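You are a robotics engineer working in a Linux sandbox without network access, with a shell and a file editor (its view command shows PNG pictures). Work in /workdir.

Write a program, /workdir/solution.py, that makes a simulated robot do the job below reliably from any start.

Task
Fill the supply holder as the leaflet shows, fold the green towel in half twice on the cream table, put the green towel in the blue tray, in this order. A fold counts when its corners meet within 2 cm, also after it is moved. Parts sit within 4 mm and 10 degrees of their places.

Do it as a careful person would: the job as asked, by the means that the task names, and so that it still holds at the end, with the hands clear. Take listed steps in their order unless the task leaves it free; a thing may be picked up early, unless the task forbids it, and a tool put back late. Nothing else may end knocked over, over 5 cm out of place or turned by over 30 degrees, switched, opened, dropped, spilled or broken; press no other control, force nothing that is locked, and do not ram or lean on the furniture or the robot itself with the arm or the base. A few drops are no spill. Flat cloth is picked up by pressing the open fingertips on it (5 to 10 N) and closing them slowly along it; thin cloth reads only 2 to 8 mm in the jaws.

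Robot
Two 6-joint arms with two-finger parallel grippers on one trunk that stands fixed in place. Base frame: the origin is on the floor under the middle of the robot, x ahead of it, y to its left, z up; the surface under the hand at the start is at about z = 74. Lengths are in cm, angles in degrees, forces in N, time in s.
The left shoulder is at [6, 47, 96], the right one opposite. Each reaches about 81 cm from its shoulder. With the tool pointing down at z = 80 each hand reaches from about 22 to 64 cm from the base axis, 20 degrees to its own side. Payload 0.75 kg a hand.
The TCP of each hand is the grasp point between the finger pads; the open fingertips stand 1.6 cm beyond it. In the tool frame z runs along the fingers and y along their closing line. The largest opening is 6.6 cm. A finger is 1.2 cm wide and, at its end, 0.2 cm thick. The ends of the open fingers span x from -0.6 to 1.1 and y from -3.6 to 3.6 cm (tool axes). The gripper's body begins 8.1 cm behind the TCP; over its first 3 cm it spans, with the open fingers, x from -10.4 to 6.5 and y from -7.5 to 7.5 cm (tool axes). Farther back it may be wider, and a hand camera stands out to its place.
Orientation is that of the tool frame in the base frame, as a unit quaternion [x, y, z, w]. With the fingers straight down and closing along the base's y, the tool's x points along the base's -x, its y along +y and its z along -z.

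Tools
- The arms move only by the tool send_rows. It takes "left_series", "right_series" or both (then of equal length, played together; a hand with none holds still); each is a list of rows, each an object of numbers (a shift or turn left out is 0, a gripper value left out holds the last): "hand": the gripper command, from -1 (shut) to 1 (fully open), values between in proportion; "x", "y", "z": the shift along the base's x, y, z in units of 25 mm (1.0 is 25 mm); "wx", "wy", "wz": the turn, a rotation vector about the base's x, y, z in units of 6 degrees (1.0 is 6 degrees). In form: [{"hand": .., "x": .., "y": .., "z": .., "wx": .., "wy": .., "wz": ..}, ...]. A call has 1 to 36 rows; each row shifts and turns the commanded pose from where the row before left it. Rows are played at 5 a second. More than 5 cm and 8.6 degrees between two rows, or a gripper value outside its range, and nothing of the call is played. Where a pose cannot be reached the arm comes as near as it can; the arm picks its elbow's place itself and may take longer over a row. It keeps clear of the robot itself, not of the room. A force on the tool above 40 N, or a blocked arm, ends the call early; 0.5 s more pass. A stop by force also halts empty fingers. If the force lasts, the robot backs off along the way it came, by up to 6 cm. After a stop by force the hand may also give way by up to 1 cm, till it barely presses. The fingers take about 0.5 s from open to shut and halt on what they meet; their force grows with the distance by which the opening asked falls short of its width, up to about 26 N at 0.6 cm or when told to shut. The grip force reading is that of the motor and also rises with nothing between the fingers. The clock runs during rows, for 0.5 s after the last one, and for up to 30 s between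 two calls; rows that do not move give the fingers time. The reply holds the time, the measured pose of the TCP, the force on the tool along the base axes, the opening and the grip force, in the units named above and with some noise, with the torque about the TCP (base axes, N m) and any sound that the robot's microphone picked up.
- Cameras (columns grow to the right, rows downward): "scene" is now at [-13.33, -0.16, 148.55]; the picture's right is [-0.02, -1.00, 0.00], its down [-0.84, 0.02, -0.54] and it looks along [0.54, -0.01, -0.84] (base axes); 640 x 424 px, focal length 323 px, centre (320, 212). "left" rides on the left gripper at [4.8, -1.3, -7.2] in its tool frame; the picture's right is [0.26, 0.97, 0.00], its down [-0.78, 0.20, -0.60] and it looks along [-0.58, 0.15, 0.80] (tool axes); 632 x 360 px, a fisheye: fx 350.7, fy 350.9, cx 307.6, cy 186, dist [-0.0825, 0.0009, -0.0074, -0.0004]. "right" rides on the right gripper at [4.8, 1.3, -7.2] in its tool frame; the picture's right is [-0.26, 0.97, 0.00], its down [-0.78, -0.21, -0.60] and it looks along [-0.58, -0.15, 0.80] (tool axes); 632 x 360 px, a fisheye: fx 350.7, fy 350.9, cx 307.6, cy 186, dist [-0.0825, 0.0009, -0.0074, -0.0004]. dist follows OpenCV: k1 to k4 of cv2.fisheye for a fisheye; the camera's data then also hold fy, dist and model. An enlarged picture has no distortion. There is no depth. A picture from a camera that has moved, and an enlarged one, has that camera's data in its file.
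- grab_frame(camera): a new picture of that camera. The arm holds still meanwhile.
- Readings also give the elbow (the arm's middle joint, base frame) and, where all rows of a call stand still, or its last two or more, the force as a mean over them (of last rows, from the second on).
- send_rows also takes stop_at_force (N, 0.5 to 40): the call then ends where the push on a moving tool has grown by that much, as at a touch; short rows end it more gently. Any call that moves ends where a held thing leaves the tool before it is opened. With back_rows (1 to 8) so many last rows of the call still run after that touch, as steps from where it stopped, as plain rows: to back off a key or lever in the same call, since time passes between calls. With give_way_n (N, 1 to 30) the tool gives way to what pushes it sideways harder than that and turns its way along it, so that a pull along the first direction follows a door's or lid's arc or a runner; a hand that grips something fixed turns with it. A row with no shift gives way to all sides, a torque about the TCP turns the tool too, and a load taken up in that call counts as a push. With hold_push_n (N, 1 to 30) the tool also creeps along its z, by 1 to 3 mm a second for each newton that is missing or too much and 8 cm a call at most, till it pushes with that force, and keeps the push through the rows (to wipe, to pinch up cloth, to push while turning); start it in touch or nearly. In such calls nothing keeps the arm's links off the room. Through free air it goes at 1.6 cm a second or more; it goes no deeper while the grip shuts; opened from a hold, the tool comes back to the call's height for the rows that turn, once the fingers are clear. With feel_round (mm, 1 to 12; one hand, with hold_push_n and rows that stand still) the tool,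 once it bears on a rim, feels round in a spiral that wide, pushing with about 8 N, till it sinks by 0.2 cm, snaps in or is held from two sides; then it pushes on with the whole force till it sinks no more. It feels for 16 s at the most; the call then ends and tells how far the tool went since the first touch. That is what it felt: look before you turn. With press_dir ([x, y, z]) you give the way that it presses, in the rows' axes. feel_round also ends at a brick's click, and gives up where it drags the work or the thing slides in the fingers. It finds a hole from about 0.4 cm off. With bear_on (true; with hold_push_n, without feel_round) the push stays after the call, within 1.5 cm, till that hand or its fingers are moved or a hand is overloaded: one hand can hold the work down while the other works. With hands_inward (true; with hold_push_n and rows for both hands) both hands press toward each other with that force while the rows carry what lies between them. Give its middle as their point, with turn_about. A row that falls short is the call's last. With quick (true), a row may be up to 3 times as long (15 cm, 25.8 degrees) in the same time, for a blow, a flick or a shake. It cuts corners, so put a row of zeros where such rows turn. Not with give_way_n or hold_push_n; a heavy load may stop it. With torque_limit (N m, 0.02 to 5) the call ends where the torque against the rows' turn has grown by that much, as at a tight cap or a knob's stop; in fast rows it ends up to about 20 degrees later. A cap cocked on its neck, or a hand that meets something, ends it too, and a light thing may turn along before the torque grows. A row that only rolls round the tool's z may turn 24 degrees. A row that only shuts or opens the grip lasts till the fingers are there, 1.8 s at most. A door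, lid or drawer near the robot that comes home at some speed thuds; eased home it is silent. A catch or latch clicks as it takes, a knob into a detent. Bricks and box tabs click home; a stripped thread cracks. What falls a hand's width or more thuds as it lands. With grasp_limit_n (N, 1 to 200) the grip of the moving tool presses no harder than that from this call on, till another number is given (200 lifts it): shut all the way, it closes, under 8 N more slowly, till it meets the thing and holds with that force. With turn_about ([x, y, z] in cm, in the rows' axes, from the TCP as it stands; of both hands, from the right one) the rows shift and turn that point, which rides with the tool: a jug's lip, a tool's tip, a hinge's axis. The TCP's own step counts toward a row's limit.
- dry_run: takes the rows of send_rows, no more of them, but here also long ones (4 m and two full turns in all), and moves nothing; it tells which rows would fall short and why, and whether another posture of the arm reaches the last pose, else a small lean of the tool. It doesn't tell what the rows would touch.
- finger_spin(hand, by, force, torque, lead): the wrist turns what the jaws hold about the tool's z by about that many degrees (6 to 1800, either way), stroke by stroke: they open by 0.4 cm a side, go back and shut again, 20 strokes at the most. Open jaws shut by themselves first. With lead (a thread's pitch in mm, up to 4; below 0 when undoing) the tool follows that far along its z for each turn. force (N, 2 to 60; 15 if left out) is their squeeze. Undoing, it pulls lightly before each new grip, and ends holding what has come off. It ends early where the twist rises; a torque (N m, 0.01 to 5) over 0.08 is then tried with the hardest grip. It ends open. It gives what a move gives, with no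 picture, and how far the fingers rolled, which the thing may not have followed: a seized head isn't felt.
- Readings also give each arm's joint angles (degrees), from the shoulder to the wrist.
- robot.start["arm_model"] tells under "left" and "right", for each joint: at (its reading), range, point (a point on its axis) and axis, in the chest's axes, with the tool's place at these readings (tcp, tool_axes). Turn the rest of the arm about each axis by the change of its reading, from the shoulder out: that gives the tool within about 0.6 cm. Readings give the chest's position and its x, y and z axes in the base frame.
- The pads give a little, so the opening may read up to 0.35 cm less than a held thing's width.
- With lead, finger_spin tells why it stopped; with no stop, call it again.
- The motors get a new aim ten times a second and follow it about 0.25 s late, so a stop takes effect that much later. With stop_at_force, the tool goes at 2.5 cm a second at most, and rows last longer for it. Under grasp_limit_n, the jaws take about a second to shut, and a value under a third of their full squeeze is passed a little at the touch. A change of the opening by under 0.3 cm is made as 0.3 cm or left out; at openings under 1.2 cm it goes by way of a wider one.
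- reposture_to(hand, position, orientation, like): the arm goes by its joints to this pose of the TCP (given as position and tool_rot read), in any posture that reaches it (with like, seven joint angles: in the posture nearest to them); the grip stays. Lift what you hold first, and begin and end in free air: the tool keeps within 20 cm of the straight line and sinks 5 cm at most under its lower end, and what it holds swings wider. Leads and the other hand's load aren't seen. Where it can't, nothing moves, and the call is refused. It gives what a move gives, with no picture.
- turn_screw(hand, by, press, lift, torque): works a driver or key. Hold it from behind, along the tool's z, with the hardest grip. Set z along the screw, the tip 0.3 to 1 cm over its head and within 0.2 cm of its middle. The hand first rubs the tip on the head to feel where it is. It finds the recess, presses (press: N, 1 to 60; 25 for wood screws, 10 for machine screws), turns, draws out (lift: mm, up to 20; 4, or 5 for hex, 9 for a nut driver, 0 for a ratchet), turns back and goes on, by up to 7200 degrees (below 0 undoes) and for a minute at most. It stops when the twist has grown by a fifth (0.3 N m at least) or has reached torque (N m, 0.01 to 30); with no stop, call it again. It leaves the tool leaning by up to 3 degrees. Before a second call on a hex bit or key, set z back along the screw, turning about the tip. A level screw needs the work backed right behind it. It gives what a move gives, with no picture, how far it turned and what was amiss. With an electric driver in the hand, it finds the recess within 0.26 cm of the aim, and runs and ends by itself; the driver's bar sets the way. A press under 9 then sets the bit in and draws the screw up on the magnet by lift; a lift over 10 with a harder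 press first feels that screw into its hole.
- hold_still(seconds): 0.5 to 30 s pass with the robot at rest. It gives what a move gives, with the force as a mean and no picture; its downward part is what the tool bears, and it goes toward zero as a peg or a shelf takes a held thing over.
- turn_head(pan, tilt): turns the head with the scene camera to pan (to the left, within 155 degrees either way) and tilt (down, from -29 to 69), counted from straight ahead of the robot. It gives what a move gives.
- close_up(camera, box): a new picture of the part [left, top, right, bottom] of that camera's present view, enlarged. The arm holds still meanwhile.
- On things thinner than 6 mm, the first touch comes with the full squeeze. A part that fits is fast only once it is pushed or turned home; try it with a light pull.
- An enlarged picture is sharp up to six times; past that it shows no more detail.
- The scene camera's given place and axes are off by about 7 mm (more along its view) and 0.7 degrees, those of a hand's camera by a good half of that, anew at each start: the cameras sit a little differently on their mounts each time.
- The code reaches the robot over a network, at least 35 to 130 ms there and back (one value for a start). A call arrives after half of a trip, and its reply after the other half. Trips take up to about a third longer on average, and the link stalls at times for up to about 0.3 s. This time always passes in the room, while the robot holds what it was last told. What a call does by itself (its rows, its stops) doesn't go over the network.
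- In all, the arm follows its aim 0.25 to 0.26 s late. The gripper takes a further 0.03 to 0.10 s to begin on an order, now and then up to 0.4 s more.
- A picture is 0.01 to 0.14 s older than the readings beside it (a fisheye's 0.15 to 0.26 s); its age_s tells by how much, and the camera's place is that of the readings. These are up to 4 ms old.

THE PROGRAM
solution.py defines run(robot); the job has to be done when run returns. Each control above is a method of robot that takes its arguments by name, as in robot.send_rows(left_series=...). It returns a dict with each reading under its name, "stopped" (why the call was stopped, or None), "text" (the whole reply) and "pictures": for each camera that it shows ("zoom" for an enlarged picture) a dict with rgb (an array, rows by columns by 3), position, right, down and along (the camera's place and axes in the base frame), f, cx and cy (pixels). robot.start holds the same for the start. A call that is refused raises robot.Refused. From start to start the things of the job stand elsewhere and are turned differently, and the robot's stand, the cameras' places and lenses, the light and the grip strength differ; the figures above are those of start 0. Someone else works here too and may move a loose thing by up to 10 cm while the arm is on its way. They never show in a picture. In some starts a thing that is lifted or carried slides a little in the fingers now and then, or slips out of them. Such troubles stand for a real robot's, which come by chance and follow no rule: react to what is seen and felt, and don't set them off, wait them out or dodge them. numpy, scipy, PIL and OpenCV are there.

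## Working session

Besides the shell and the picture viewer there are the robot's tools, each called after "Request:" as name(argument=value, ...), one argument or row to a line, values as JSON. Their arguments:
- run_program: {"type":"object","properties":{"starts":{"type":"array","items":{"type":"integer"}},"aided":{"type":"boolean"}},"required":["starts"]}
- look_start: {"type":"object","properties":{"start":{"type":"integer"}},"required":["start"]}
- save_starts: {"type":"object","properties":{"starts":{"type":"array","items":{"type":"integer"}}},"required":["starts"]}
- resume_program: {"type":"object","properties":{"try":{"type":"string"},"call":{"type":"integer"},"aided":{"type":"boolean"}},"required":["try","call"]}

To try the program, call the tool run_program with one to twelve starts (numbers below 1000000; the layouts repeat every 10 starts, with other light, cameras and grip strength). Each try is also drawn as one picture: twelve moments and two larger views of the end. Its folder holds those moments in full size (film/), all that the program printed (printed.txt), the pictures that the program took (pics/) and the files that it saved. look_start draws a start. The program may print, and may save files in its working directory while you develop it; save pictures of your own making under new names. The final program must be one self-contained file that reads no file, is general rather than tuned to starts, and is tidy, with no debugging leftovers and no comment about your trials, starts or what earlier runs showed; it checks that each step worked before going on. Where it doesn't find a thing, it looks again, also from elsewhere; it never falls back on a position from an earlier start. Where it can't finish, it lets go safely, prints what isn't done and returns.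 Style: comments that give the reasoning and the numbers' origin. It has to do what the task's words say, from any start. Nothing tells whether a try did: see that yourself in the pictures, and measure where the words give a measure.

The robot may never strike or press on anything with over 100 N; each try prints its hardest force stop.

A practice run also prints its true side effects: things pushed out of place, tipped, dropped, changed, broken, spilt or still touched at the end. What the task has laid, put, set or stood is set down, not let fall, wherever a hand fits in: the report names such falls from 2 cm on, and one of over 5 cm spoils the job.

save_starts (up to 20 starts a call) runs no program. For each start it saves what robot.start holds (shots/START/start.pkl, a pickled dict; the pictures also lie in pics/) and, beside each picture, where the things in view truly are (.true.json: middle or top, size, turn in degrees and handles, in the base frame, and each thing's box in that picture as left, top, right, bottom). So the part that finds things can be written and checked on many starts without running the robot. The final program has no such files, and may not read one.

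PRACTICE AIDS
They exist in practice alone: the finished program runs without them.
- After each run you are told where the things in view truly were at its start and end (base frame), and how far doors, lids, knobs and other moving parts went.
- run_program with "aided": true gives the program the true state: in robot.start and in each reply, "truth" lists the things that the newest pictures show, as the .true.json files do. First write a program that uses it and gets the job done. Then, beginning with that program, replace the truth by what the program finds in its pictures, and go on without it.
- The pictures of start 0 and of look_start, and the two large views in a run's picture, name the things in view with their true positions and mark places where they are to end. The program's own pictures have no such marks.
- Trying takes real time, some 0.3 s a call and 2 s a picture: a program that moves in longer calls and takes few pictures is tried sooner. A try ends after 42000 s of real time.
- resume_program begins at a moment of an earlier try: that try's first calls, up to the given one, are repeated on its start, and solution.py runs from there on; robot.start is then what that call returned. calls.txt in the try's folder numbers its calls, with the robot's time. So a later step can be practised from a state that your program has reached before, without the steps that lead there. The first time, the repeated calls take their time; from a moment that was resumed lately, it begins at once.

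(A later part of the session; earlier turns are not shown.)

```bash
cd /workdir; cat src/20_robot.py; cat src/30_calib.py; cat src/90_main.py; cat dev/devlib.py
```

```text
# ---------------------------------------------------------------- arms

def finger_rings(opening):
    """Cross-sections of both fingers from tip to root, in tool axes, four corners each (measured in side views)."""
    sections = [(1.7, -0.5, 0.75, 0.0, 0.25), (0.85, -0.75, 0.95, 0.0, 0.5), (0.0, -1.0, 1.1, 0.0, 0.8),
                (-1.0, -1.35, 1.3, 0.05, 1.2), (-2.0, -1.7, 1.5, 0.1, 1.6), (-3.0, -2.15, 1.8, 0.15, 2.0),
                (-4.0, -2.6, 2.1, 0.2, 2.3), (-5.5, -3.1, 2.8, 0.3, 2.7)]   # z, x from, x to, inner and outer face
    return np.array([[[[x, side * (opening / 2 + y), z] for x in (x0, x1) for y in (inner, outer)]
                      for z, x0, x1, inner, outer in sections] for side in (-1, 1)])


def hand_points(opening):
    """Points on the outside of the hand, in tool axes: fingers, their rail, and the cameras on both sides."""
    rings = finger_rings(opening)
    boxes = [([-2, -7.6, -9.8], [2, 7.6, -7.3]), ([2, -2.3, -9.4], [6.4, 2.3, -7.0]), ([-12, -2.3, -13.8], [-7, 2.3, -9.4])]
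    solid = [np.stack(np.meshgrid(*(np.linspace(a, b, int((b - a) / 1.5) + 2) for a, b in zip(*box))), -1) for box in boxes]
    return np.vstack([p.reshape(-1, 3) for p in [rings, (rings[:, :, 1] + rings[:, :, 3]) / 2] + solid])


def tool(yaw=0.0, lean=0.0):
    """Tool axes: fingers down, the hand leaning back towards the robot by lean, all turned about the vertical by yaw."""
    return rot([0, 0, yaw]) @ rot([0, -lean, 0]) @ DOWN


def tips(xy, height, axes):
    """The pose that has the middle of the fingertips this high over the table."""
    return at(xy, TABLE + height) - TIP * axes[:, 2], axes


class Arm:
    """One arm: its kinematics and what has been learned of the error of its readings.

    'True' poses are in the frame of the scene camera, in which everything is located.
    """

    JOINTS = [0, 1, 3, 4, 5, 6]    # the third of the seven listed joints is locked
    REACH = 59.3                   # shoulder to wrist: 60.6 when stretched, less a margin
    WRIST = 20.0                   # wrist to TCP (arm model)
    # Degrees that each joint's command has to go back before friction lets the joint follow. Measured by
    # reversing them, and taken a little low so as not to overshoot; the shoulder's holds at 50 cm of reach.
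    PLAY = np.array([0.35, 1.3, 0.9, 0.2, 0.1, 0.0])

    def __init__(self, rig, side):
        self.rig, self.side = rig, side
        self.sign = 1 if side == "left" else -1
        self.model = rig.state["arm_model"][side]
        self.chest = np.array(rig.state["chest position"], float)
        self.shoulder = self.chest + self.model["point"][1]
        self.sightings = []        # (read TCP, Jacobian, error as turn and shift)
        self.mount = None          # true less given place of the hand camera, tool axes
        self.lead = np.zeros(6)    # where each joint's command stands in its play, from -1 to 1

    def reading(self, name):
        return self.rig.state[f"{self.side}_{name}"]

    @property
    def width(self):
        return self.reading("grip_width")

    def read_pose(self):
        return np.array(self.reading("position"), float), Rotation.from_quat(self.reading("tool_rot")).as_matrix()

    def _kinematics(self, angles):
        """TCP, tool axes, and the Jacobian (turn, shift) per degree of each joint."""
        m, turn, shift, axes, points = self.model, np.eye(3), self.chest, [], []
        for j in self.JOINTS:
            axis, point = np.array(m["axis"][j]), np.array(m["point"][j])
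            axes.append(turn @ axis)
            points.append(turn @ point + shift)
            step = rot(axis * (angles[j] - m["at"][j]))
            shift, turn = shift + turn @ (point - step @ point), turn @ step
        tcp, axes = turn @ m["tcp"] + shift, np.array(axes)
        jacobian = np.hstack([axes, np.radians(np.cross(axes, tcp - np.array(points)))]).T
        return tcp, turn @ np.array(m["tool_axes"]).T, jacobian

    def _jacobian_at(self, pos, axes):
        angles = np.array(self.reading("joint angles"), float)
        for _ in range(25):
            tcp, tool, jacobian = self._kinematics(angles)
            miss = np.r_[rotvec(axes @ tool.T), pos - tcp]
            if norm(miss) < 0.3:
                break
            step = np.linalg.solve(jacobian.T @ jacobian + 1e-3 * np.eye(6), jacobian.T @ miss)
            angles[self.JOINTS] += step / max(1, np.abs(step).max() / 20)
        return jacobian

    @staticmethod
    def _covariance(a, b):
        """Prior of the error at two poses: offsets of the joints (the wrist's are the large ones),
        the scene camera's own error, and a part that changes over a hand's length or two."""
        joints = np.diag(np.square([1.0, 1.0, 1.0, 4.0, 2.0, 3.0]))
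        common = np.diag(np.square([0.5] * 3 + [1.0] * 3))
        local = np.diag(np.square([0.5] * 3 + [0.35] * 3)) * np.exp(-0.5 * (norm(a[0] - b[0]) / 15) ** 2)
        return a[1] @ joints @ b[1].T + common + local

    def learn(self, pos, axes):
        """Note that the tool is truly at this pose now."""
        read_pos, read_axes = self.read_pose()
        error = np.r_[rotvec(axes @ read_axes.T), pos - read_pos]
        self.sightings = [s for s in self.sightings if norm(s[0] - read_pos) > 2.5]
        self.sightings.append((read_pos, self._jacobian_at(read_pos, read_axes), error))
        play = np.diag(np.square([0.35] * 3 + [0.15] * 3) .tolist() * len(self.sightings))
        gram = np.block([[self._covariance(a, b) for b in self.sightings] for a in self.sightings])
        self.weights = np.linalg.solve(gram + play, np.concatenate([s[2] for s in self.sightings]))

    def error(self, pos, axes):
        """Expected error (turn, shift) of the readings at a pose: a Gaussian process over the sightings."""
        if not self.sightings:
            return np.zeros(6)
        here = (pos, self._jacobian_at(pos, axes))
        return np.hstack([self._covariance(here, s) for s in self.sightings]) @ self.weights

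    def pose(self):
        """Best estimate of the true pose."""
        pos, axes = self.read_pose()
        error = self.error(pos, axes)
        return pos + error[3:], rot(error[:3]) @ axes

    def to_reading(self, pos, axes):
        """What the arm will read when it is truly at this pose."""
        error = np.zeros(6)
        for _ in range(2):
            error = self.error(pos - error[3:], rot(-error[:3]) @ axes)
        return pos - error[3:], rot(-error[:3]) @ axes

    def reaches(self, pos, axes):
        pos, axes = self.to_reading(np.asarray(pos, float), axes)
        return norm(pos - self.WRIST * axes[:, 2] - self.shoulder) < self.REACH

    def reachable(self, xy, height, axes):
        """The fingertips' pose, with the hand leaning back towards the robot as far as the reach asks."""
        for lean in range(0, 31, 2):
            pose = tips(xy, height, rot([0, -lean, 0]) @ axes)
            if self.reaches(*pose):
                break
        return pose

    def look(self):
        """A hand picture, its camera placed by the best estimate; view.tcp and view.tool are the pose with it."""
        self.rig.call("hold_still", seconds=0.5)  # the picture is up to 0.26 s old: let the arm settle
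        return self.view(self.rig.call("grab_frame", camera=self.side)["pictures"][self.side])

    def view(self, picture):
        view, (read_pos, read_axes) = View(picture), self.read_pose()
        if self.mount is not None:
            view.pos = view.pos + read_axes @ self.mount
        view = view.moved(self.error(read_pos, read_axes), read_pos)
        view.tcp, view.tool = self.pose()
        return view

    def correct(self, change):
        """Learn from a picture whose camera had to be moved by change (about the TCP) to fit."""
        pos, axes = self.pose()
        self.learn(pos + change[3:], rot(change[:3]) @ axes)

    def go(self, *poses, **options):
        return self.rig.move({self: poses}, **options)

    def can_go(self, *poses):
        """Whether the robot itself expects to get through these poses."""
        reply = self.rig.robot.dry_run(**{f"{self.side}_series": [row(leg) for leg in self.legs(poses)]})
        return not reply.get(f"{self.side} hand would fall short")

    def legs(self, poses):
        """The (turn, shift) from each of these true poses to the next, beginning where the tool is."""
        read = [self.read_pose()] + [self.to_reading(np.asarray(p, float), r) for p, r in poses]
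        return [np.r_[rotvec(b[1] @ a[1].T), b[0] - a[0]] for a, b in zip(read, read[1:])]

    def rows(self, steps):
        """Rows for these steps (turn, shift), with the play added for each joint that reverses."""
        angles, rows = np.array(self.reading("joint angles"), float), []
        for step in steps:
            tcp, _, jacobian = self._kinematics(angles)
            turns = np.linalg.solve(jacobian.T @ jacobian + 1e-5 * np.eye(6), jacobian.T @ step).clip(-20, 20)
            angles[self.JOINTS] += turns
            cross = np.clip(self.lead + np.clip(turns / 0.08, -1, 1), -1, 1) - self.lead
            self.lead += cross
            play = self.PLAY * [1, norm((tcp - self.shoulder)[:2]) / 50, 1, 1, 1, 1]
            rows.append(row(step + jacobian @ (cross * play / 2)))
        return rows

    def nudge(self, point, shift, down=0.0):
        """Shift a point of the tool (tool axes) sideways by a few millimetres while the tool sinks by down.

        The shift is left to the wrist, whose play is the smallest: half a centimetre tilts the tool by under
        two degrees, and shoulder and elbow need not reverse. A small roll to and fro keeps the wrist from sticking.
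        """
        axes = self.pose()[1]
        wrist = self._kinematics(np.array(self.reading("joint angles"), float))[2][:, 3:5]
        moves = wrist[3:] + np.radians(np.cross(wrist[:3].T, axes @ point)).T
        step = wrist @ np.linalg.lstsq(moves[:2], shift[:2], rcond=0.1)[0].clip(-3, 3) - np.r_[0, 0, 0, UP * down]
        roll = np.r_[2 * self.read_pose()[1][:, 2], 0, 0, 0]
        return self.send(self.rows([step / 2 + roll, step / 2 - roll]))["stopped"]

    def send(self, rows, **options):
        return self.rig.call("send_rows", **{f"{self.side}_series": rows}, **options)

    def grip(self, width, rows=3, **options):
        return self.send([{"hand": hand_value(width)}] + [{}] * (rows - 1), **options)


def hand_value(width):
    """Gripper command for an opening in cm."""
    return float(np.clip(2 * width / FULL - 1, -1, 1))


def row(step):
    """A row of send_rows from a turn in degrees and a shift in cm."""
    return dict(zip(("wx", "wy", "wz", "x", "y", "z"), (np.asarray(step, float) / np.repeat([6, 2.5], 3)).tolist()))


SCENE_PIVOT = np.array([50.0, 0.0, TABLE])


class Rig:
    """The robot with its latest readings."""

    def __init__(self, robot):
        self.robot, self.state = robot, dict(robot.start)
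        self.left, self.right = Arm(self, "left"), Arm(self, "right")
        self.frame = None                 # the scene camera's whole view, for aiming its enlargements
        self.scene_error = np.zeros(6)    # its true less its given place: turn about SCENE_PIVOT, shift

    def call(self, name, **arguments):
        reply = getattr(self.robot, name)(**arguments)
        self.state.update(reply)
        return reply

    def move(self, paths, speed=15.0, opening=None, **options):
        """Lead one or both tools through lists of true poses, at speed cm/s. Returns why it stopped, or None."""
        steps = {arm: [] for arm in paths}
        for legs in zip(*(arm.legs(poses) for arm, poses in paths.items())):
            # Five rows a second; 3.4 cm and 6 degrees a row leave room for the play under the rows' limit.
            count = int(np.ceil(max(max(norm(leg[3:]) * 5 / min(speed, 17), norm(leg[:3]) / 6, 2) for leg in legs)))
            for arm, leg in zip(paths, legs):
                steps[arm] += [leg / count] * count
        series = {arm: arm.rows(steps[arm]) for arm in paths}
        for rows in series.values():
            if opening is not None:
                rows[0]["hand"] = hand_value(opening)
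        total = len(next(iter(series.values())))
        for first in range(0, total, 36):
            part = {f"{arm.side}_series": rows[first:first + 36] for arm, rows in series.items()}
            stopped = self.call("send_rows", **part, **options)["stopped"]
            if stopped:
                return stopped
        return None

    def park(self):
        """Both hands up and to the sides, where they hide nothing from the scene camera."""
        self.move({arm: [([25, arm.sign * 50, 108], DOWN)] for arm in (self.left, self.right)}, speed=20)

    def withdraw(self):
        """Let go of anything in the fingers, go straight up out of the way of things, and park."""
        arms = (self.left, self.right)
        for arm in arms:
            arm.grip(FULL)
        self.move({arm: [(at(pos, max(pos[2], TABLE + 14)), axes)] for arm in arms for pos, axes in [arm.pose()]}, 12)
        self.park()

    def aim_head(self, pan, tilt):
        self.call("turn_head", pan=pan, tilt=tilt)
        self.call("hold_still", seconds=0.5)
        self.frame = View(self.call("grab_frame", camera="scene")["pictures"]["scene"])

    def zoom(self, points, margin=4):
        """An enlarged scene picture that shows these points."""
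        frame = self.frame.moved(self.scene_error, SCENE_PIVOT)
        uv = frame.project(np.asarray(points, float).reshape(-1, 3))
        low = np.clip(uv.min(0) - margin, 0, frame.size - 20)
        high = np.clip(uv.max(0) + margin, low + 19, frame.size - 1)
        reply = self.call("close_up", camera="scene", box=[int(v) for v in np.r_[low, high]])
        return View(reply["pictures"]["zoom"]).moved(self.scene_error, SCENE_PIVOT)


def persist(rig, step, *arguments, tries=3):
    """Do a step, starting it afresh with empty, parked hands after each setback."""
    for _ in range(tries):
        try:
            return step(*arguments)
        except Setback as setback:
            reason = str(setback)
            print(f"Setback: {reason}.")
            log('SETBACK',reason) #DEV
            rig.withdraw()
    raise Trouble(reason)

# ---------------------------------------------------------------- where the hands truly are

def greenness(rgb):
    """How far green exceeds both other colours: about 0.16 on the towel's checks, 0 on table and tray."""
    c = blur(rgb, 0.7)
    return np.clip((c[..., 1] - np.maximum(c[..., 0], c[..., 2])) / (c.sum(2) + 30), 0, 1)


def finger_mask(arm, view, margin=9):
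    """The pixels of a hand picture that the fingers or the lens's dark corners may hide."""
    mask = np.zeros(view.rgb.shape[:2], np.uint8)
    for rings in finger_rings(arm.width):
        uv = view.project(view.tcp + rings @ view.tool.T)
        for near, far in zip(uv, uv[1:]):
            cv2.fillConvexPoly(mask, cv2.convexHull(np.vstack([near, far]).astype(np.int32)), 1)
    pixels = np.dstack(np.meshgrid(np.arange(view.size[0]), np.arange(view.size[1])))
    return cv2.dilate(mask | (norm(pixels - view.centre) > 312), disc(margin))


def find_mount(arm, views):
    """The hand camera's true less given place, from where the open fingertips show; None if they don't.

    The views have different backgrounds, so only the black fingers are dark in all of them.
    """
    view = views[-1]
    tips = view.tcp + np.array([[0.6, s * (arm.width / 2 + 0.06), TIP] for s in (-1, 1)]) @ view.tool.T
    value, seen = np.max([blur(v.rgb, 1.0).max(2) for v in views], axis=0), []
    for tip, side in zip(tips, (-1, 1)):
        expected = view.project(tip)
        u, v = view.project(tip + view.tool @ [0.0, side * 0.9, -2.6]).astype(int)  # well inside that finger
        dark = (value < 1.4 * np.percentile(value[v - 15:v + 16, u - 15:u + 16], 40) + 20).astype(np.uint8)
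        labels = cv2.connectedComponents(dark & cv2.dilate(cv2.morphologyEx(dark, cv2.MORPH_OPEN, disc(4)), disc(4)))[1]
        finger = np.bincount(labels[v - 15:v + 16, u - 15:u + 16].ravel(), minlength=2)[1:].argmax() + 1
        pixels = np.argwhere(labels == finger)[:, ::-1]
        pixels = pixels[norm(pixels - expected) < 55]
        if len(pixels) < 100:
            return None
        outward = unit(view.project(tip + view.tool @ [0.1, -side * 0.04, 0]) - expected)
        seen.append(pixels[np.argsort(pixels @ outward)[-3:]].mean(0))
    fit = least_squares(lambda d: (view.project(tips - view.tool @ d) - seen).ravel(), np.zeros(3))
    return fit.x if np.abs(fit.fun).max() < 3 and norm(fit.x) < 1.8 else None


def match_towel(view, mask, plan, pattern, span):
    """Move a hand camera till its picture of the flat towel matches pattern (greenness on plan).

    All turns up to span degrees are tried, since the checks repeat. Returns (correlation, change).
    """
    uv = np.dstack(np.meshgrid(np.arange(6, view.size[0] - 6, 4), np.arange(4, view.size[1] - 4, 4))).reshape(-1, 2)
    uv = uv[(mask[uv[:, 1], uv[:, 0]] == 0) & (view.rays(uv)[:, 2] < -0.55)]
    rays, green, tcp = view.rays(uv), greenness(view.rgb), view.tcp

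    def standard(values):
        return (values - values.mean(-1, keepdims=True)) / (values.std(-1, keepdims=True) + 1e-6)

    def hits(change, every):
        turn = rot(change[:3])
        origin, d = tcp + turn @ (view.pos - tcp) + change[3:], rays[::every] @ turn.T
        return plan.index(origin + d * (plan.z - origin[2]) / d[:, 2:])

    def refine(change, reference, seen, every):
        def misfit(x):
            return standard(sample(reference, hits(x, every))) - seen

        def slopes(x):  # wide differences: the look-up resolves 1/32 pixel only
            return np.column_stack([(misfit(x + e) - misfit(x - e)) / (2 * e.max())
                                    for e in np.diag([0.1] * 3 + [0.03] * 3)])
        fit = least_squares(misfit, change, slopes, loss="soft_l1", f_scale=0.5, max_nfev=25, x_scale=[3] * 3 + [1] * 3)
        return 1 - np.mean(fit.fun ** 2) / 2, fit.x

    coarse, seen = blur(pattern, 0.35 / plan.cell), standard(sample(blur(green, 4), uv[::5]))
    shifts = np.array(list(itertools.product(np.arange(-2, 2.1), repeat=2)))
    candidates = []
    for turn in itertools.product(np.arange(-span, span + 0.1, 2), repeat=3):
        scores = standard(sample(coarse, hits(np.r_[turn, 0, 0, 0], 5) + shifts[:, None] / plan.cell)) @ seen
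        candidates.append((scores.max(), np.r_[turn, shifts[scores.argmax()], 0]))
    candidates.sort(key=lambda c: -c[0])
    _, best = max((refine(c, coarse, seen, 5) for _, c in candidates[:8]), key=lambda c: c[0])
    return refine(best, blur(pattern, 0.1 / plan.cell), standard(sample(blur(green, 1), uv)), 1)


def sight_towel(arm, towel):
    """Learn the arm's error here from a hand picture of the flat towel. False if the towel doesn't match."""
    view = arm.look()
    check_unmoved(arm.rig, towel.view, towel.outline, "green", "towel")
    score, change = match_towel(view, finger_mask(arm, view), towel.plan, towel.pattern, 3 if arm.sightings else 9)
    if score > 0.8:
        arm.correct(change)
    log('sight',arm.side,round(score,2),change) #DEV
    return score > 0.8


def first_sighting(arm, towel):
    """Find the hand camera's mount and then the arm's error, over the middle of the flat towel."""
    views = []
    for ahead, aside in ((-7, 2), (-10, 5), (-10, 12), (-5, 8), (-12, 0)):
        arm.go(arm.reachable(towel.middle + [ahead, arm.sign * aside, 0], 14, DOWN), speed=17, opening=FULL)
        if arm.mount is None:
            views.append(arm.look())
            arm.mount = find_mount(arm, views) if len(views) > 1 else None
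            log('mount',arm.side,len(views),arm.mount) #DEV
        if arm.mount is not None and sight_towel(arm, towel):
            return
    if not sight_towel(arm, towel):
        raise Setback(f"the {arm.side} hand's camera does not recognise the towel")


def sight_thing(arm, view, thing, span, others=()):
    """Learn the arm's error here, up to about span cm, from a fixed thing's edges in a hand picture."""
    mask = finger_mask(arm, view)
    start = rough_shift(view, thing, span, others, mask)
    spread = np.array([1.5, 1.5, 1.5, 0.5, 0.5, 0.4]) * span
    change, share = align(view, thing, spread, (12, 8, 5, 3, 2, 2), view.tcp, start, others, mask)
    log(' thing',type(thing).__name__,change,round(share,2),len(seen_edges(view,thing,others,mask)[0])) #DEV
    keep(view,[thing.moved(change,view.tcp)]+list(others[-1:]),others[:-1],mask) #DEV
    if share > 0.4:
        arm.correct(-change)
    return share > 0.4


def check_unmoved(rig, before, points, colour, name):
    """Someone else may have moved the thing round these points since the scene picture before was taken.
    Its colour then shows where there was none; a hand that is now in the way only hides some of it."""
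    plan = Plan(points.min(0) - 2.5, points.max(0) + 2.5, 0.2, TABLE)
    now = rig.zoom(block(plan.points[0, 0], plan.points[-1, -1]))
    was = cv2.dilate(plan.draw(before, colour_map(before, colour)), disc(2)) > 0.1
    new = (plan.draw(now, colour_map(now, colour)) > 0.7) & ~was & before.inside(before.project(plan.points))
    log('  new',name,round(new.sum()*plan.cell**2,1)) #DEV
    if new.sum() * plan.cell ** 2 > 8:
        raise Setback(f"the {name} has been moved")

# ---------------------------------------------------------------- the job

def survey(rig):
    """Clear the view, correct the scene camera, and find what stays put: holder, leaflet and table edge."""
    rig.park()
    rig.aim_head(*HEAD_VIEWS[0])
    overview = rig.zoom(OVERVIEW)
    holder, tray = look_for(rig, find_holder, "the holder", overview), look_for(rig, find_tray, "the tray", overview)
    holder = level_scene(rig, holder, tray, overview.pos)[0]
    overview = overview.moved(rig.scene_error, SCENE_PIVOT)
    seats, leaflet = look_for(rig, find_leaflet, "the leaflet", overview)
    return Filler(rig, holder, leaflet, seats), Folder(rig, look_for(rig, find_table_edge, "the table's edge", overview))


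def run(robot):
    rig = Rig(robot)
    to_do = ["fill the holder", "fold the towel once", "fold it again", "put it in the tray"]
    try:
        filler, folder = survey(rig)
        persist(rig, filler.calibrate)
        if not SKIP_FILL: #DEV
            filler.fill()
        to_do.pop(0)
        for step in (folder.first_fold, folder.second_fold):
            persist(rig, step)
            to_do.pop(0)
        persist(rig, folder.transfer)
        folder.check_stowed()
        print("All done.")
    except (Trouble, robot.Refused) as trouble:
        log('TROUBLE',trouble) #DEV
        rig.withdraw()
        print(f"Stopped: {trouble}. Not done: {'; '.join(to_do)}.")

# ---- dev helpers
import pickle as _pickle
LOG=open('log.txt','w')
np.set_printoptions(precision=2,suppress=True,linewidth=200)
import time as _time
_T0=_time.time()
def log(*a): print(f'[{_time.time()-_T0:.0f}]',*a,file=LOG,flush=True)
def truth(rig,name):
    for t in rig.state.get('truth',[]):
        if t['name']==name: return t
def st(arm):
    p,R=arm.pose()
    return f"{arm.side} t={arm.rig.state['t']} p={p} w={rotvec(R@DOWN.T)} F={arm.reading('force')} width={arm.width} gf={arm.reading('gripper_force')}"
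def fold_err(rig):
    t=truth(rig,'green towel');c=np.array(t['own_corners']);return f"L {c[3]-c[0]} R {c[2]-c[1]} open {t['lies_open']} top {t['top_z']}"
def tipof(a):
    p,R=a.pose(); return p+TIP*R[:,2]
_K=[0]
def keep(view,things,others=(),mask=None):
    im=view.rgb.copy()
    if mask is not None: im[mask>0]=im[mask>0]//2+np.uint8([40,0,0])
    for t in things:
        for a in seen_edges(view,t,others,mask)[1]: cv2.circle(im,(int(a[0]*16),int(a[1]*16)),11,(0,255,255),-1,cv2.LINE_AA,4)
    _K[0]+=1; cv2.imwrite(f'k{_K[0]:03d}.jpg',im[:,:,::-1])
def tpart(rig,name):
    t=next((t for t in rig.state.get('truth',[]) if all(w in t['name'] for w in name.split())),None)
    return t and (t['centre'],t['tilt'])
def tfoot(rig,part):
    t=next((t for t in rig.state.get('truth',[]) if all(w in t['name'] for w in part.name.split())),None)
    return t and (np.array(t['centre'])-[0,0,part.height/2+74.8],t['tilt'])

def cs(rig,shot=None):
    if shot is not None: rig.zoom(shot+block([-17,-22,0],[17,22,5]))
    t=truth(rig,'green towel')
    if not t: return 'no truth'
    c=np.array(t['own_corners']);return f"{(c[0]).round(1).tolist()}+{(c[1:]-c[0]).round(1).tolist()} max {norm(c[:,None]-c[None]).max():.1f} top {t['top_z']}"
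def keept(t):
    im=t.plan.draw(t.view,t.view.rgb)[90:-90,90:-90].copy()
    for a in t.plan.index(t.outline[::3])-90: im[int(np.clip(a[1],0,im.shape[0]-1)),int(np.clip(a[0],0,im.shape[1]-1))]=(255,0,0)
    _K[0]+=1; cv2.imwrite(f'k{_K[0]:03d}.jpg',np.rot90(im.transpose(1,0,2),2)[:,:,::-1])

def snap(rig,name,p,r=12):
    v=rig.zoom(p+block([-r,-r,0],[r,r,3])); _K[0]+=1; cv2.imwrite(f'k{_K[0]:03d}.jpg',v.rgb[:,:,::-1]); log('SNAP',name,_K[0],cs(rig),round(rig.right.width,2),tipof(rig.right))
def savecal(rig,**k):
    _pickle.dump(dict(k,arms=[{n:getattr(a,n,None) for n in ('sightings','weights','mount','model')} for a in (rig.left,rig.right)],err=rig.scene_error,frame={n:(v if n!='rgb' else None) for n,v in rig.frame.__dict__.items()}),open('cal.pkl','wb'))
def loadcal(robot):
    import base64
    c=_pickle.loads(base64.b64decode(CAL)); st0=dict(robot.start); st0['arm_model']={s:d['model'] for s,d in zip(('left','right'),c['arms'])}
    class R: start=st0
    rig=Rig(R); rig.robot=robot
    for a,d in zip((rig.left,rig.right),c['arms']): a.__dict__.update(d)
    rig.scene_error=c['err']; rig.frame=View.__new__(View); rig.frame.__dict__.update(c['frame'])
    return rig,c
def corners(rig):
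    t=truth(rig,'green towel'); return np.array(t['own_corners']) if t else np.zeros((4,3))
SKIP_FILL=False
def shot(arm,name):
    v=arm.view(arm.rig.call("grab_frame",camera=arm.side)["pictures"][arm.side]); _K[0]+=1
    im=v.rgb[:,:,::-1].copy(); cv2.putText(im,f'{name} {arm.width:.2f}',(200,20),0,.6,(255,0,255),2); cv2.imwrite(f'k{_K[0]:03d}.jpg',im); log('SHOT',name,_K[0],arm.width,tipof(arm),cs(arm.rig))
def saveview(a,name):
    v=a.view(a.rig.call('grab_frame',camera=a.side)['pictures'][a.side]); _pickle.dump({k:x for k,x in v.__dict__.items() if k!='maps'},open(f'{name}_{a.side}.pkl','wb'))
def draw(robot,**k):
    rng=np.random.default_rng(int(abs(robot.start['left_position'][0]*1e4+robot.start['pictures']['scene']['rgb'].sum())))
    return {n:v[rng.integers(len(v))] for n,v in k.items()}
def pat(rig,spots,z=1.0):
    arm=rig.right; pack=look_for(rig,find_towel,'towel'); c=pack.corners
    for a,b in spots:
        p=c[1]+a*AHEAD+b*unit(c[0]-c[1]); R=tool(90)
        arm.go(tips(p,9,R),tips(p,4,R),speed=17,opening=0.3); arm.go(tips(p,z,R),speed=5); log('  pat',tipof(arm),arm.reading('force')); arm.go(tips(p,7,R),speed=12)
    rig.park(); snap(rig,'PATTED',pack.middle)
```

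```bash
cd /workdir; ls runs | grep 063; for s in 214 216 223 215 217; do echo == $s; grep -E "level|shut|PINCH|carried|Setback|SEEN" runs/063_start$s/log.txt | head -9 | cut -c1-330; done
```

```text
063_start214
063_start215
063_start216
063_start217
063_start218
063_start219
063_start222
063_start223
== 214
[42] SEEN flat [28.13 40.22] [ 30.7  19.   34.  -21.1  61.7 -19.7  55.7  19.2] [31.8, 18.6, 74.1]+[[3.0, -40.0, 0.0], [30.7, -39.0, 0.0], [27.7, 1.0, 0.0]] max 49.6 top 74.2
[74] SEEN flat [28.66 40.33] [ 30.7  19.   34.  -21.1  61.7 -19.7  58.1  20.1] [31.8, 18.6, 74.1]+[[3.0, -40.0, 0.0], [30.7, -39.0, 0.0], [27.7, 1.0, 0.0]] max 49.6 top 74.2
[159]   level [(array([ 0.17, -0.13,  0.36]), array([-0.25, -0.16, -0.04]), [-6.0, 5.4, 17.6], [0.2, -0.25, 0.09]), (array([0.19, 0.18, 0.35]), array([ 0.32, -0.21,  0.08]), [-6.2, -5.4, 16.2], [-0.18, -0.17, -0.03])]
[201]   shut [(array([45.28, 16.38, 74.41]), 0.55, array([ -0.36,  -0.45, -85.18])), (array([ 48.02, -16.95,  74.4 ]), 0.48, array([ 0.33, -0.4 , 94.94]))]
[211] PINCH [ 2.7 -1.8  2.6 -1.8]
[243]   carried [(array([ 0.34, -0.83,  1.28]), 0.47), (array([0.85, 0.42, 1.42]), 0.47)] None
[250]   carried [(array([ 0.18,  0.08, -0.03]), 0.47), (array([-0.23,  0.03,  0.05]), 0.47)] None
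[296] SEEN folded once [24.27 39.91] [ 33.5  18.7  37.8 -21.3  57.7 -21.2  57.7  18.9] [34.5, 18.3, 74.1]+[[4.2, -40.0, 0.0], [24.0, -40.1, 0.0], [24.7, 0.0, 0.0]] max 46.7 top 77.4
== 216
[42] SEEN flat [28.02 40.25] [ 29.4  22.5  28.6 -17.8  56.1 -19.3  52.1  20.4] [30.1, 22.7, 74.1]+[[-0.8, -40.1, 0.0], [26.9, -41.7, 0.0], [27.7, -1.6, 0.0]] max 49.6 top 74.2
[75] SEEN flat [28.5  40.36] [ 29.4  22.5  28.6 -17.8  56.1 -19.3  56.6  20.8] [30.1, 22.7, 74.1]+[[-0.8, -40.1, 0.0], [26.9, -41.7, 0.0], [27.7, -1.6, 0.0]] max 49.6 top 74.2
[158]   level [(array([ 0.58, -0.58,  0.24]), array([-0.64, -0.6 ,  0.36]), [-4.5, 4.1, 16.5], [0.21, 0.05, 0.03]), (array([0.25, 0.16, 0.21]), array([ 0.4 , -0.27, -0.49]), [-5.4, -5.7, 17.9], [-0.16, 0.14, 0.0])]
[208]   shut [(array([43.91, 17.59, 74.32]), 0.76, array([ -0.79,  -1.47, -90.24])), (array([ 42.98, -14.99,  74.25]), 0.99, array([ 0.87, -0.78, 88.59]))]
[214] PINCH [ 3.3 -1.2  2.9 -2.1]
[239]   carried [(array([ 0.25, -0.22,  0.71]), 0.99), (array([0.39, 0.7 , 1.1 ]), 0.91)] None
[247]   carried [(array([-0.2 , -0.14, -0.14]), 0.99), (array([ 0.04,  0.1 , -0.01]), 0.91)] None
[276] SEEN folded once [25.27 39.65] [ 32.3  22.3  30.9 -17.8  54.3 -19.7  55.6  19.9] [33.0, 22.5, 74.1]+[[-1.3, -40.0, 0.0], [22.1, -41.9, 0.0], [23.5, -1.9, 0.0]] max 47.4 top 75.9
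== 223
[42] SEEN flat [27.77 40.22] [ 28.5  18.6  31.5 -21.7  58.9 -20.4  55.6  19.5] [30.3, 18.4, 74.1]+[[3.2, -40.0, 0.0], [30.9, -38.9, 0.0], [27.7, 1.1, 0.0]] max 49.7 top 74.2
[76] SEEN flat [28.45 40.37] [ 28.5  18.5  31.5 -21.7  58.9 -20.4  55.6  19.5] [30.3, 18.4, 74.1]+[[3.2, -40.0, 0.0], [30.9, -38.9, 0.0], [27.7, 1.1, 0.0]] max 49.7 top 74.2
[160]   level [(array([ 0.4 , -0.47,  0.16]), array([-0.83, -0.65,  0.1 ]), [-6.2, 5.6, 15.7], [0.07, 0.17, -0.04]), (array([0.59, 0.59, 0.23]), array([ 0.41, -0.41, -0.26]), [-5.6, -5.9, 16.3], [-0.11, 0.32, 0.05])]
[206]   shut [(array([42.84, 15.17, 74.19]), 0.81, array([ -0.71,  -1.02, -85.4 ])), (array([ 45.61, -17.02,  74.23]), 0.76, array([ 0.85, -0.89, 94.15]))]
[214] PINCH [ 2.4 -1.7  2.8 -1.4]
[241]   carried [(array([ 0.43, -0.03,  0.68]), 0.78), (array([0.4 , 0.25, 0.96]), 0.9)] None
[253]   carried [(array([-0.26, -0.25, -0.09]), 0.78), (array([-0.17,  0.12, -0.2 ]), 0.9)] None
[292] SEEN folded once [25.33 39.85] [ 30.4  19.   34.  -21.3  58.4 -19.5  53.1  19.6] [32.2, 18.7, 74.1]+[[3.8, -40.0, 0.0], [28.4, -38.4, 0.0], [22.7, 1.3, 0.0]] max 47.8 top 76.7
== 215
[41] SEEN flat [28.23 40.26] [ 35.6  20.5  36.4 -19.6  64.4 -19.9  63.1  20.1] [35.8, 20.4, 74.1]+[[1.2, -40.1, 0.0], [28.9, -40.3, 0.0], [27.7, -0.2, 0.0]] max 49.6 top 74.2
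[73] SEEN flat [28.84 40.33] [ 35.7  20.6  36.4 -19.6  64.4 -19.9  63.2  20.1] [35.8, 20.4, 74.1]+[[1.2, -40.1, 0.0], [28.9, -40.3, 0.0], [27.7, -0.2, 0.0]] max 49.6 top 74.2
[153]   level [(array([ 0.65, -0.48,  0.31]), array([-0.61, -0.68,  0.57]), [-6.0, 5.0, 15.6], [0.17, -0.13, 0.04]), (array([0.42, 0.38, 0.41]), array([ 0.59, -0.54,  0.  ]), [-7.0, -5.5, 16.6], [-0.08, -0.24, -0.03])]
[253]   shut [(array([50.47, 16.64, 74.32]), 0.42, array([ -0.35,  -1.13, -88.15])), (array([ 51.08, -16.26,  74.43]), 0.46, array([ 0.29, -0.87, 90.88]))]
[259] PINCH [ 3.2 -1.6  3.1 -1.6]
[327]   carried [(array([-0.63, -0.07, -1.11]), 0.27), (array([-0.46,  0.04, -0.76]), 0.23)] None
[345]   carried [(array([-0.13,  0.12,  0.02]), 0.27), (array([-0.2 ,  0.13, -0.08]), 0.23)] None
[379] SEEN folded once [15.22 40.18] [ 33.2  21.2  33.3 -20.2  47.3 -20.5  47.6  19.7] [33.2, 20.9, 74.2]+[[0.1, -40.1, 0.0], [0.7, -41.5, -0.1], [0.6, -1.4, -0.1]] max 41.5 top 75.8
[421]   level [(array([0.2 , 0.31, 0.75]), array([-0.15, -0.72, -0.35]), [-4.6, -3.7, 14.3], [0.0, 0.09, 0.04])]
== 217
[40] SEEN flat [27.89 40.25] [ 36.3  18.2  39.3 -22.1  66.9 -20.8  63.5  19.1] [37.3, 18.7, 74.1]+[[2.7, -40.0, 0.0], [30.3, -39.2, 0.0], [27.7, 0.8, 0.0]] max 49.5 top 74.2
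[74] SEEN flat [28.51 40.37] [ 36.3  18.2  39.3 -22.1  66.8 -20.9  63.6  19. ] [37.3, 18.7, 74.1]+[[2.7, -40.0, 0.0], [30.3, -39.2, 0.0], [27.7, 0.8, 0.0]] max 49.5 top 74.2
[168]   level [(array([ 0.62, -0.75,  0.28]), array([-1.05, -0.62,  0.44]), [-4.2, 3.1, 15.9], [0.13, 0.07, 0.02]), (array([0.77, 0.44, 0.37]), array([ 0.47, -0.65, -0.24]), [-6.4, -4.4, 15.0], [-0.11, 0.38, 0.02])]
[226]   shut [(array([51.2 , 14.66, 74.28]), 0.22, array([ -0.78,  -1.67, -84.98])), (array([ 53.82, -17.68,  74.38]), 0.22, array([ 0.2 , -0.86, 94.19]))]
[234] PINCH [ 3.4 -1.7  3.4 -1.3]
[298]   carried [(array([-0.58,  0.29, -1.18]), 0.22), (array([-0.45, -0.21, -1.19]), 0.22)] None
[314]   carried [(array([-0.09, -0.15, -0.18]), 0.22), (array([-0.01,  0.14, -0.18]), 0.22)] None
[347] SEEN folded once [15.56 39.76] [ 37.9  21.   37.6 -20.4  51.6 -20.2  52.   19.1] [38.7, 21.4, 74.2]+[[-0.6, -40.1, 0.0], [-0.4, -41.2, -0.1], [0.2, -1.2, -0.1]] max 41.2 top 75.6
[390]   level [(array([0.23, 0.2 , 0.81]), array([-0.53, -0.73, -0.7 ]), [-4.7, -5.6, 13.1], [-0.02, -0.02, 0.04])]
```

```bash
cd /workdir; ls runs/063_start214; for s in 214 216 223 215 217; do echo == $s; grep -n -i -E "grasp_limit|stopp" runs/063_start$s/calls.txt | head -4 | cut -c1-400; done; sed -n 1,5p runs/063_start214/calls.txt | cut -c1-300
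```

```text
calls.txt
film
film.png
k001.jpg
k002.jpg
k003.jpg
log.txt
pics
pinch_left.pkl
pinch_right.pkl
printed.txt
solution.py
== 214
== 216
== 223
== 215
== 217
1 3.6 s send_rows
2 4.8 s turn_head
3 5.9 s hold_still
4 6.0 s grab_frame
5 6.1 s close_up
```

```bash
cd /workdir; for s in 214 216 215; do echo == $s; sed -n 50,75p runs/063_start$s/calls.txt | tr '\n' ';'; echo; done; cat runs/063_start214/printed.txt | head; sed -n 1,40p runs/063_start214/log.txt | cut -c1-200
```

```text
== 214
50 53.7 s hold_still;51 53.8 s grab_frame;52 53.9 s close_up;53 55.4 s hold_still;54 55.5 s grab_frame;55 55.6 s close_up;56 57.1 s send_rows;57 58.3 s send_rows;58 59.3 s send_rows;59 61.1 s send_rows;60 63.0 s send_rows;61 67.5 s send_rows;62 67.6 s grab_frame;63 67.7 s grab_frame;64 67.8 s close_up;65 74.3 s send_rows;66 75.9 s send_rows;67 77.1 s send_rows;68 78.8 s send_rows;69 82.8 s send_rows;70 84.5 s send_rows;71 84.7 s close_up;72 84.8 s close_up;73 86.5 s send_rows;74 87.9 s send_rows;75 88.9 s send_rows;
== 216
50 52.2 s hold_still;51 52.3 s grab_frame;52 52.3 s close_up;53 53.9 s hold_still;54 54.0 s grab_frame;55 54.0 s close_up;56 55.6 s send_rows;57 56.6 s send_rows;58 57.5 s send_rows;59 59.3 s send_rows;60 61.1 s send_rows;61 66.6 s send_rows;62 66.7 s grab_frame;63 66.7 s grab_frame;64 66.8 s close_up;65 73.0 s send_rows;66 74.6 s send_rows;67 75.8 s send_rows;68 77.5 s send_rows;69 81.2 s send_rows;70 82.8 s send_rows;71 82.9 s close_up;72 83.0 s close_up;73 84.6 s send_rows;74 85.9 s send_rows;75 86.9 s send_rows;
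== 215
50 51.5 s hold_still;51 51.5 s grab_frame;52 51.6 s close_up;53 53.1 s hold_still;54 53.1 s grab_frame;55 53.2 s close_up;56 54.6 s send_rows;57 55.6 s send_rows;58 56.5 s send_rows;59 58.3 s send_rows;60 60.0 s send_rows;61 68.0 s send_rows;62 68.0 s grab_frame;63 68.1 s grab_frame;64 68.2 s close_up;65 74.9 s send_rows;66 76.5 s send_rows;67 77.6 s send_rows;68 79.3 s send_rows;69 83.0 s send_rows;70 84.9 s send_rows;71 85.0 s close_up;72 85.1 s close_up;73 87.0 s send_rows;74 89.6 s send_rows;75 89.6 s close_up;
Setback: the towel has been moved.
Stopped: the towel does not lie folded once: it measures 24 by 40 cm. Not done: fold it again; put it in the tray.
[0] VAR {'short': 2.6, 'diag': 0}
[26] mount left 1 None
[30] mount left 2 [-0.41  0.28  0.38]
[34]   new towel 0.0
[38] sight left 0.92 [ 0.68  0.5  -1.62 -1.2   0.91  0.09]
[42] SEEN flat [28.13 40.22] [ 30.7  19.   34.  -21.1  61.7 -19.7  55.7  19.2] [31.8, 18.6, 74.1]+[[3.0, -40.0, 0.0], [30.7, -39.0, 0.0], [27.7, 1.0, 0.0]] max 49.6 top 74.2
[51] mount right 1 None
[56] mount right 2 [-0.02  0.03 -0.66]
[61]   new towel 34.5
[61] SETBACK the towel has been moved
[74] SEEN flat [28.66 40.33] [ 30.7  19.   34.  -21.1  61.7 -19.7  58.1  20.1] [31.8, 18.6, 74.1]+[[3.0, -40.0, 0.0], [30.7, -39.0, 0.0], [27.7, 1.0, 0.0]] max 49.6 top 74.2
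[85]   new towel 0.0
[88] sight right 0.99 [-1.79 -1.15 -3.98 -1.03  0.47  0.12]
[98]   new towel 0.0
[98] sight right 0.98 [-0.02 -0.01 -0.01 -0.03 -0.09 -0.01]
[108]   new towel 0.0
[108] sight right 0.99 [-0.09 -0.   -0.06  0.08 -0.06  0.05]
[123]   new towel 0.0
[123] sight left 0.97 [ 0.06  0.15 -0.    0.17  0.65  0.1 ]
[129]   new towel 0.0
[129] sight right 0.98 [-0.08 -0.15  0.01  0.29 -0.36  0.04]
[159]   level [(array([ 0.17, -0.13,  0.36]), array([-0.25, -0.16, -0.04]), [-6.0, 5.4, 17.6], [0.2, -0.25, 0.09]), (array([0.19, 0.18, 0.35]), array([ 0.32, -0.21,  0.08]), [-6.2, -5.4, 16.2], [-0.18
[201]   shut [(array([45.28, 16.38, 74.41]), 0.55, array([ -0.36,  -0.45, -85.18])), (array([ 48.02, -16.95,  74.4 ]), 0.48, array([ 0.33, -0.4 , 94.94]))]
[211] PINCH [ 2.7 -1.8  2.6 -1.8]
[243]   carried [(array([ 0.34, -0.83,  1.28]), 0.47), (array([0.85, 0.42, 1.42]), 0.47)] None
[250]   carried [(array([ 0.18,  0.08, -0.03]), 0.47), (array([-0.23,  0.03,  0.05]), 0.47)] None
[296] SEEN folded once [24.27 39.91] [ 33.5  18.7  37.8 -21.3  57.7 -21.2  57.7  18.9] [34.5, 18.3, 74.1]+[[4.2, -40.0, 0.0], [24.0, -40.1, 0.0], [24.7, 0.0, 0.0]] max 46.7 top 77.4
[296] TROUBLE the towel does not lie folded once: it measures 24 by 40 cm
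```

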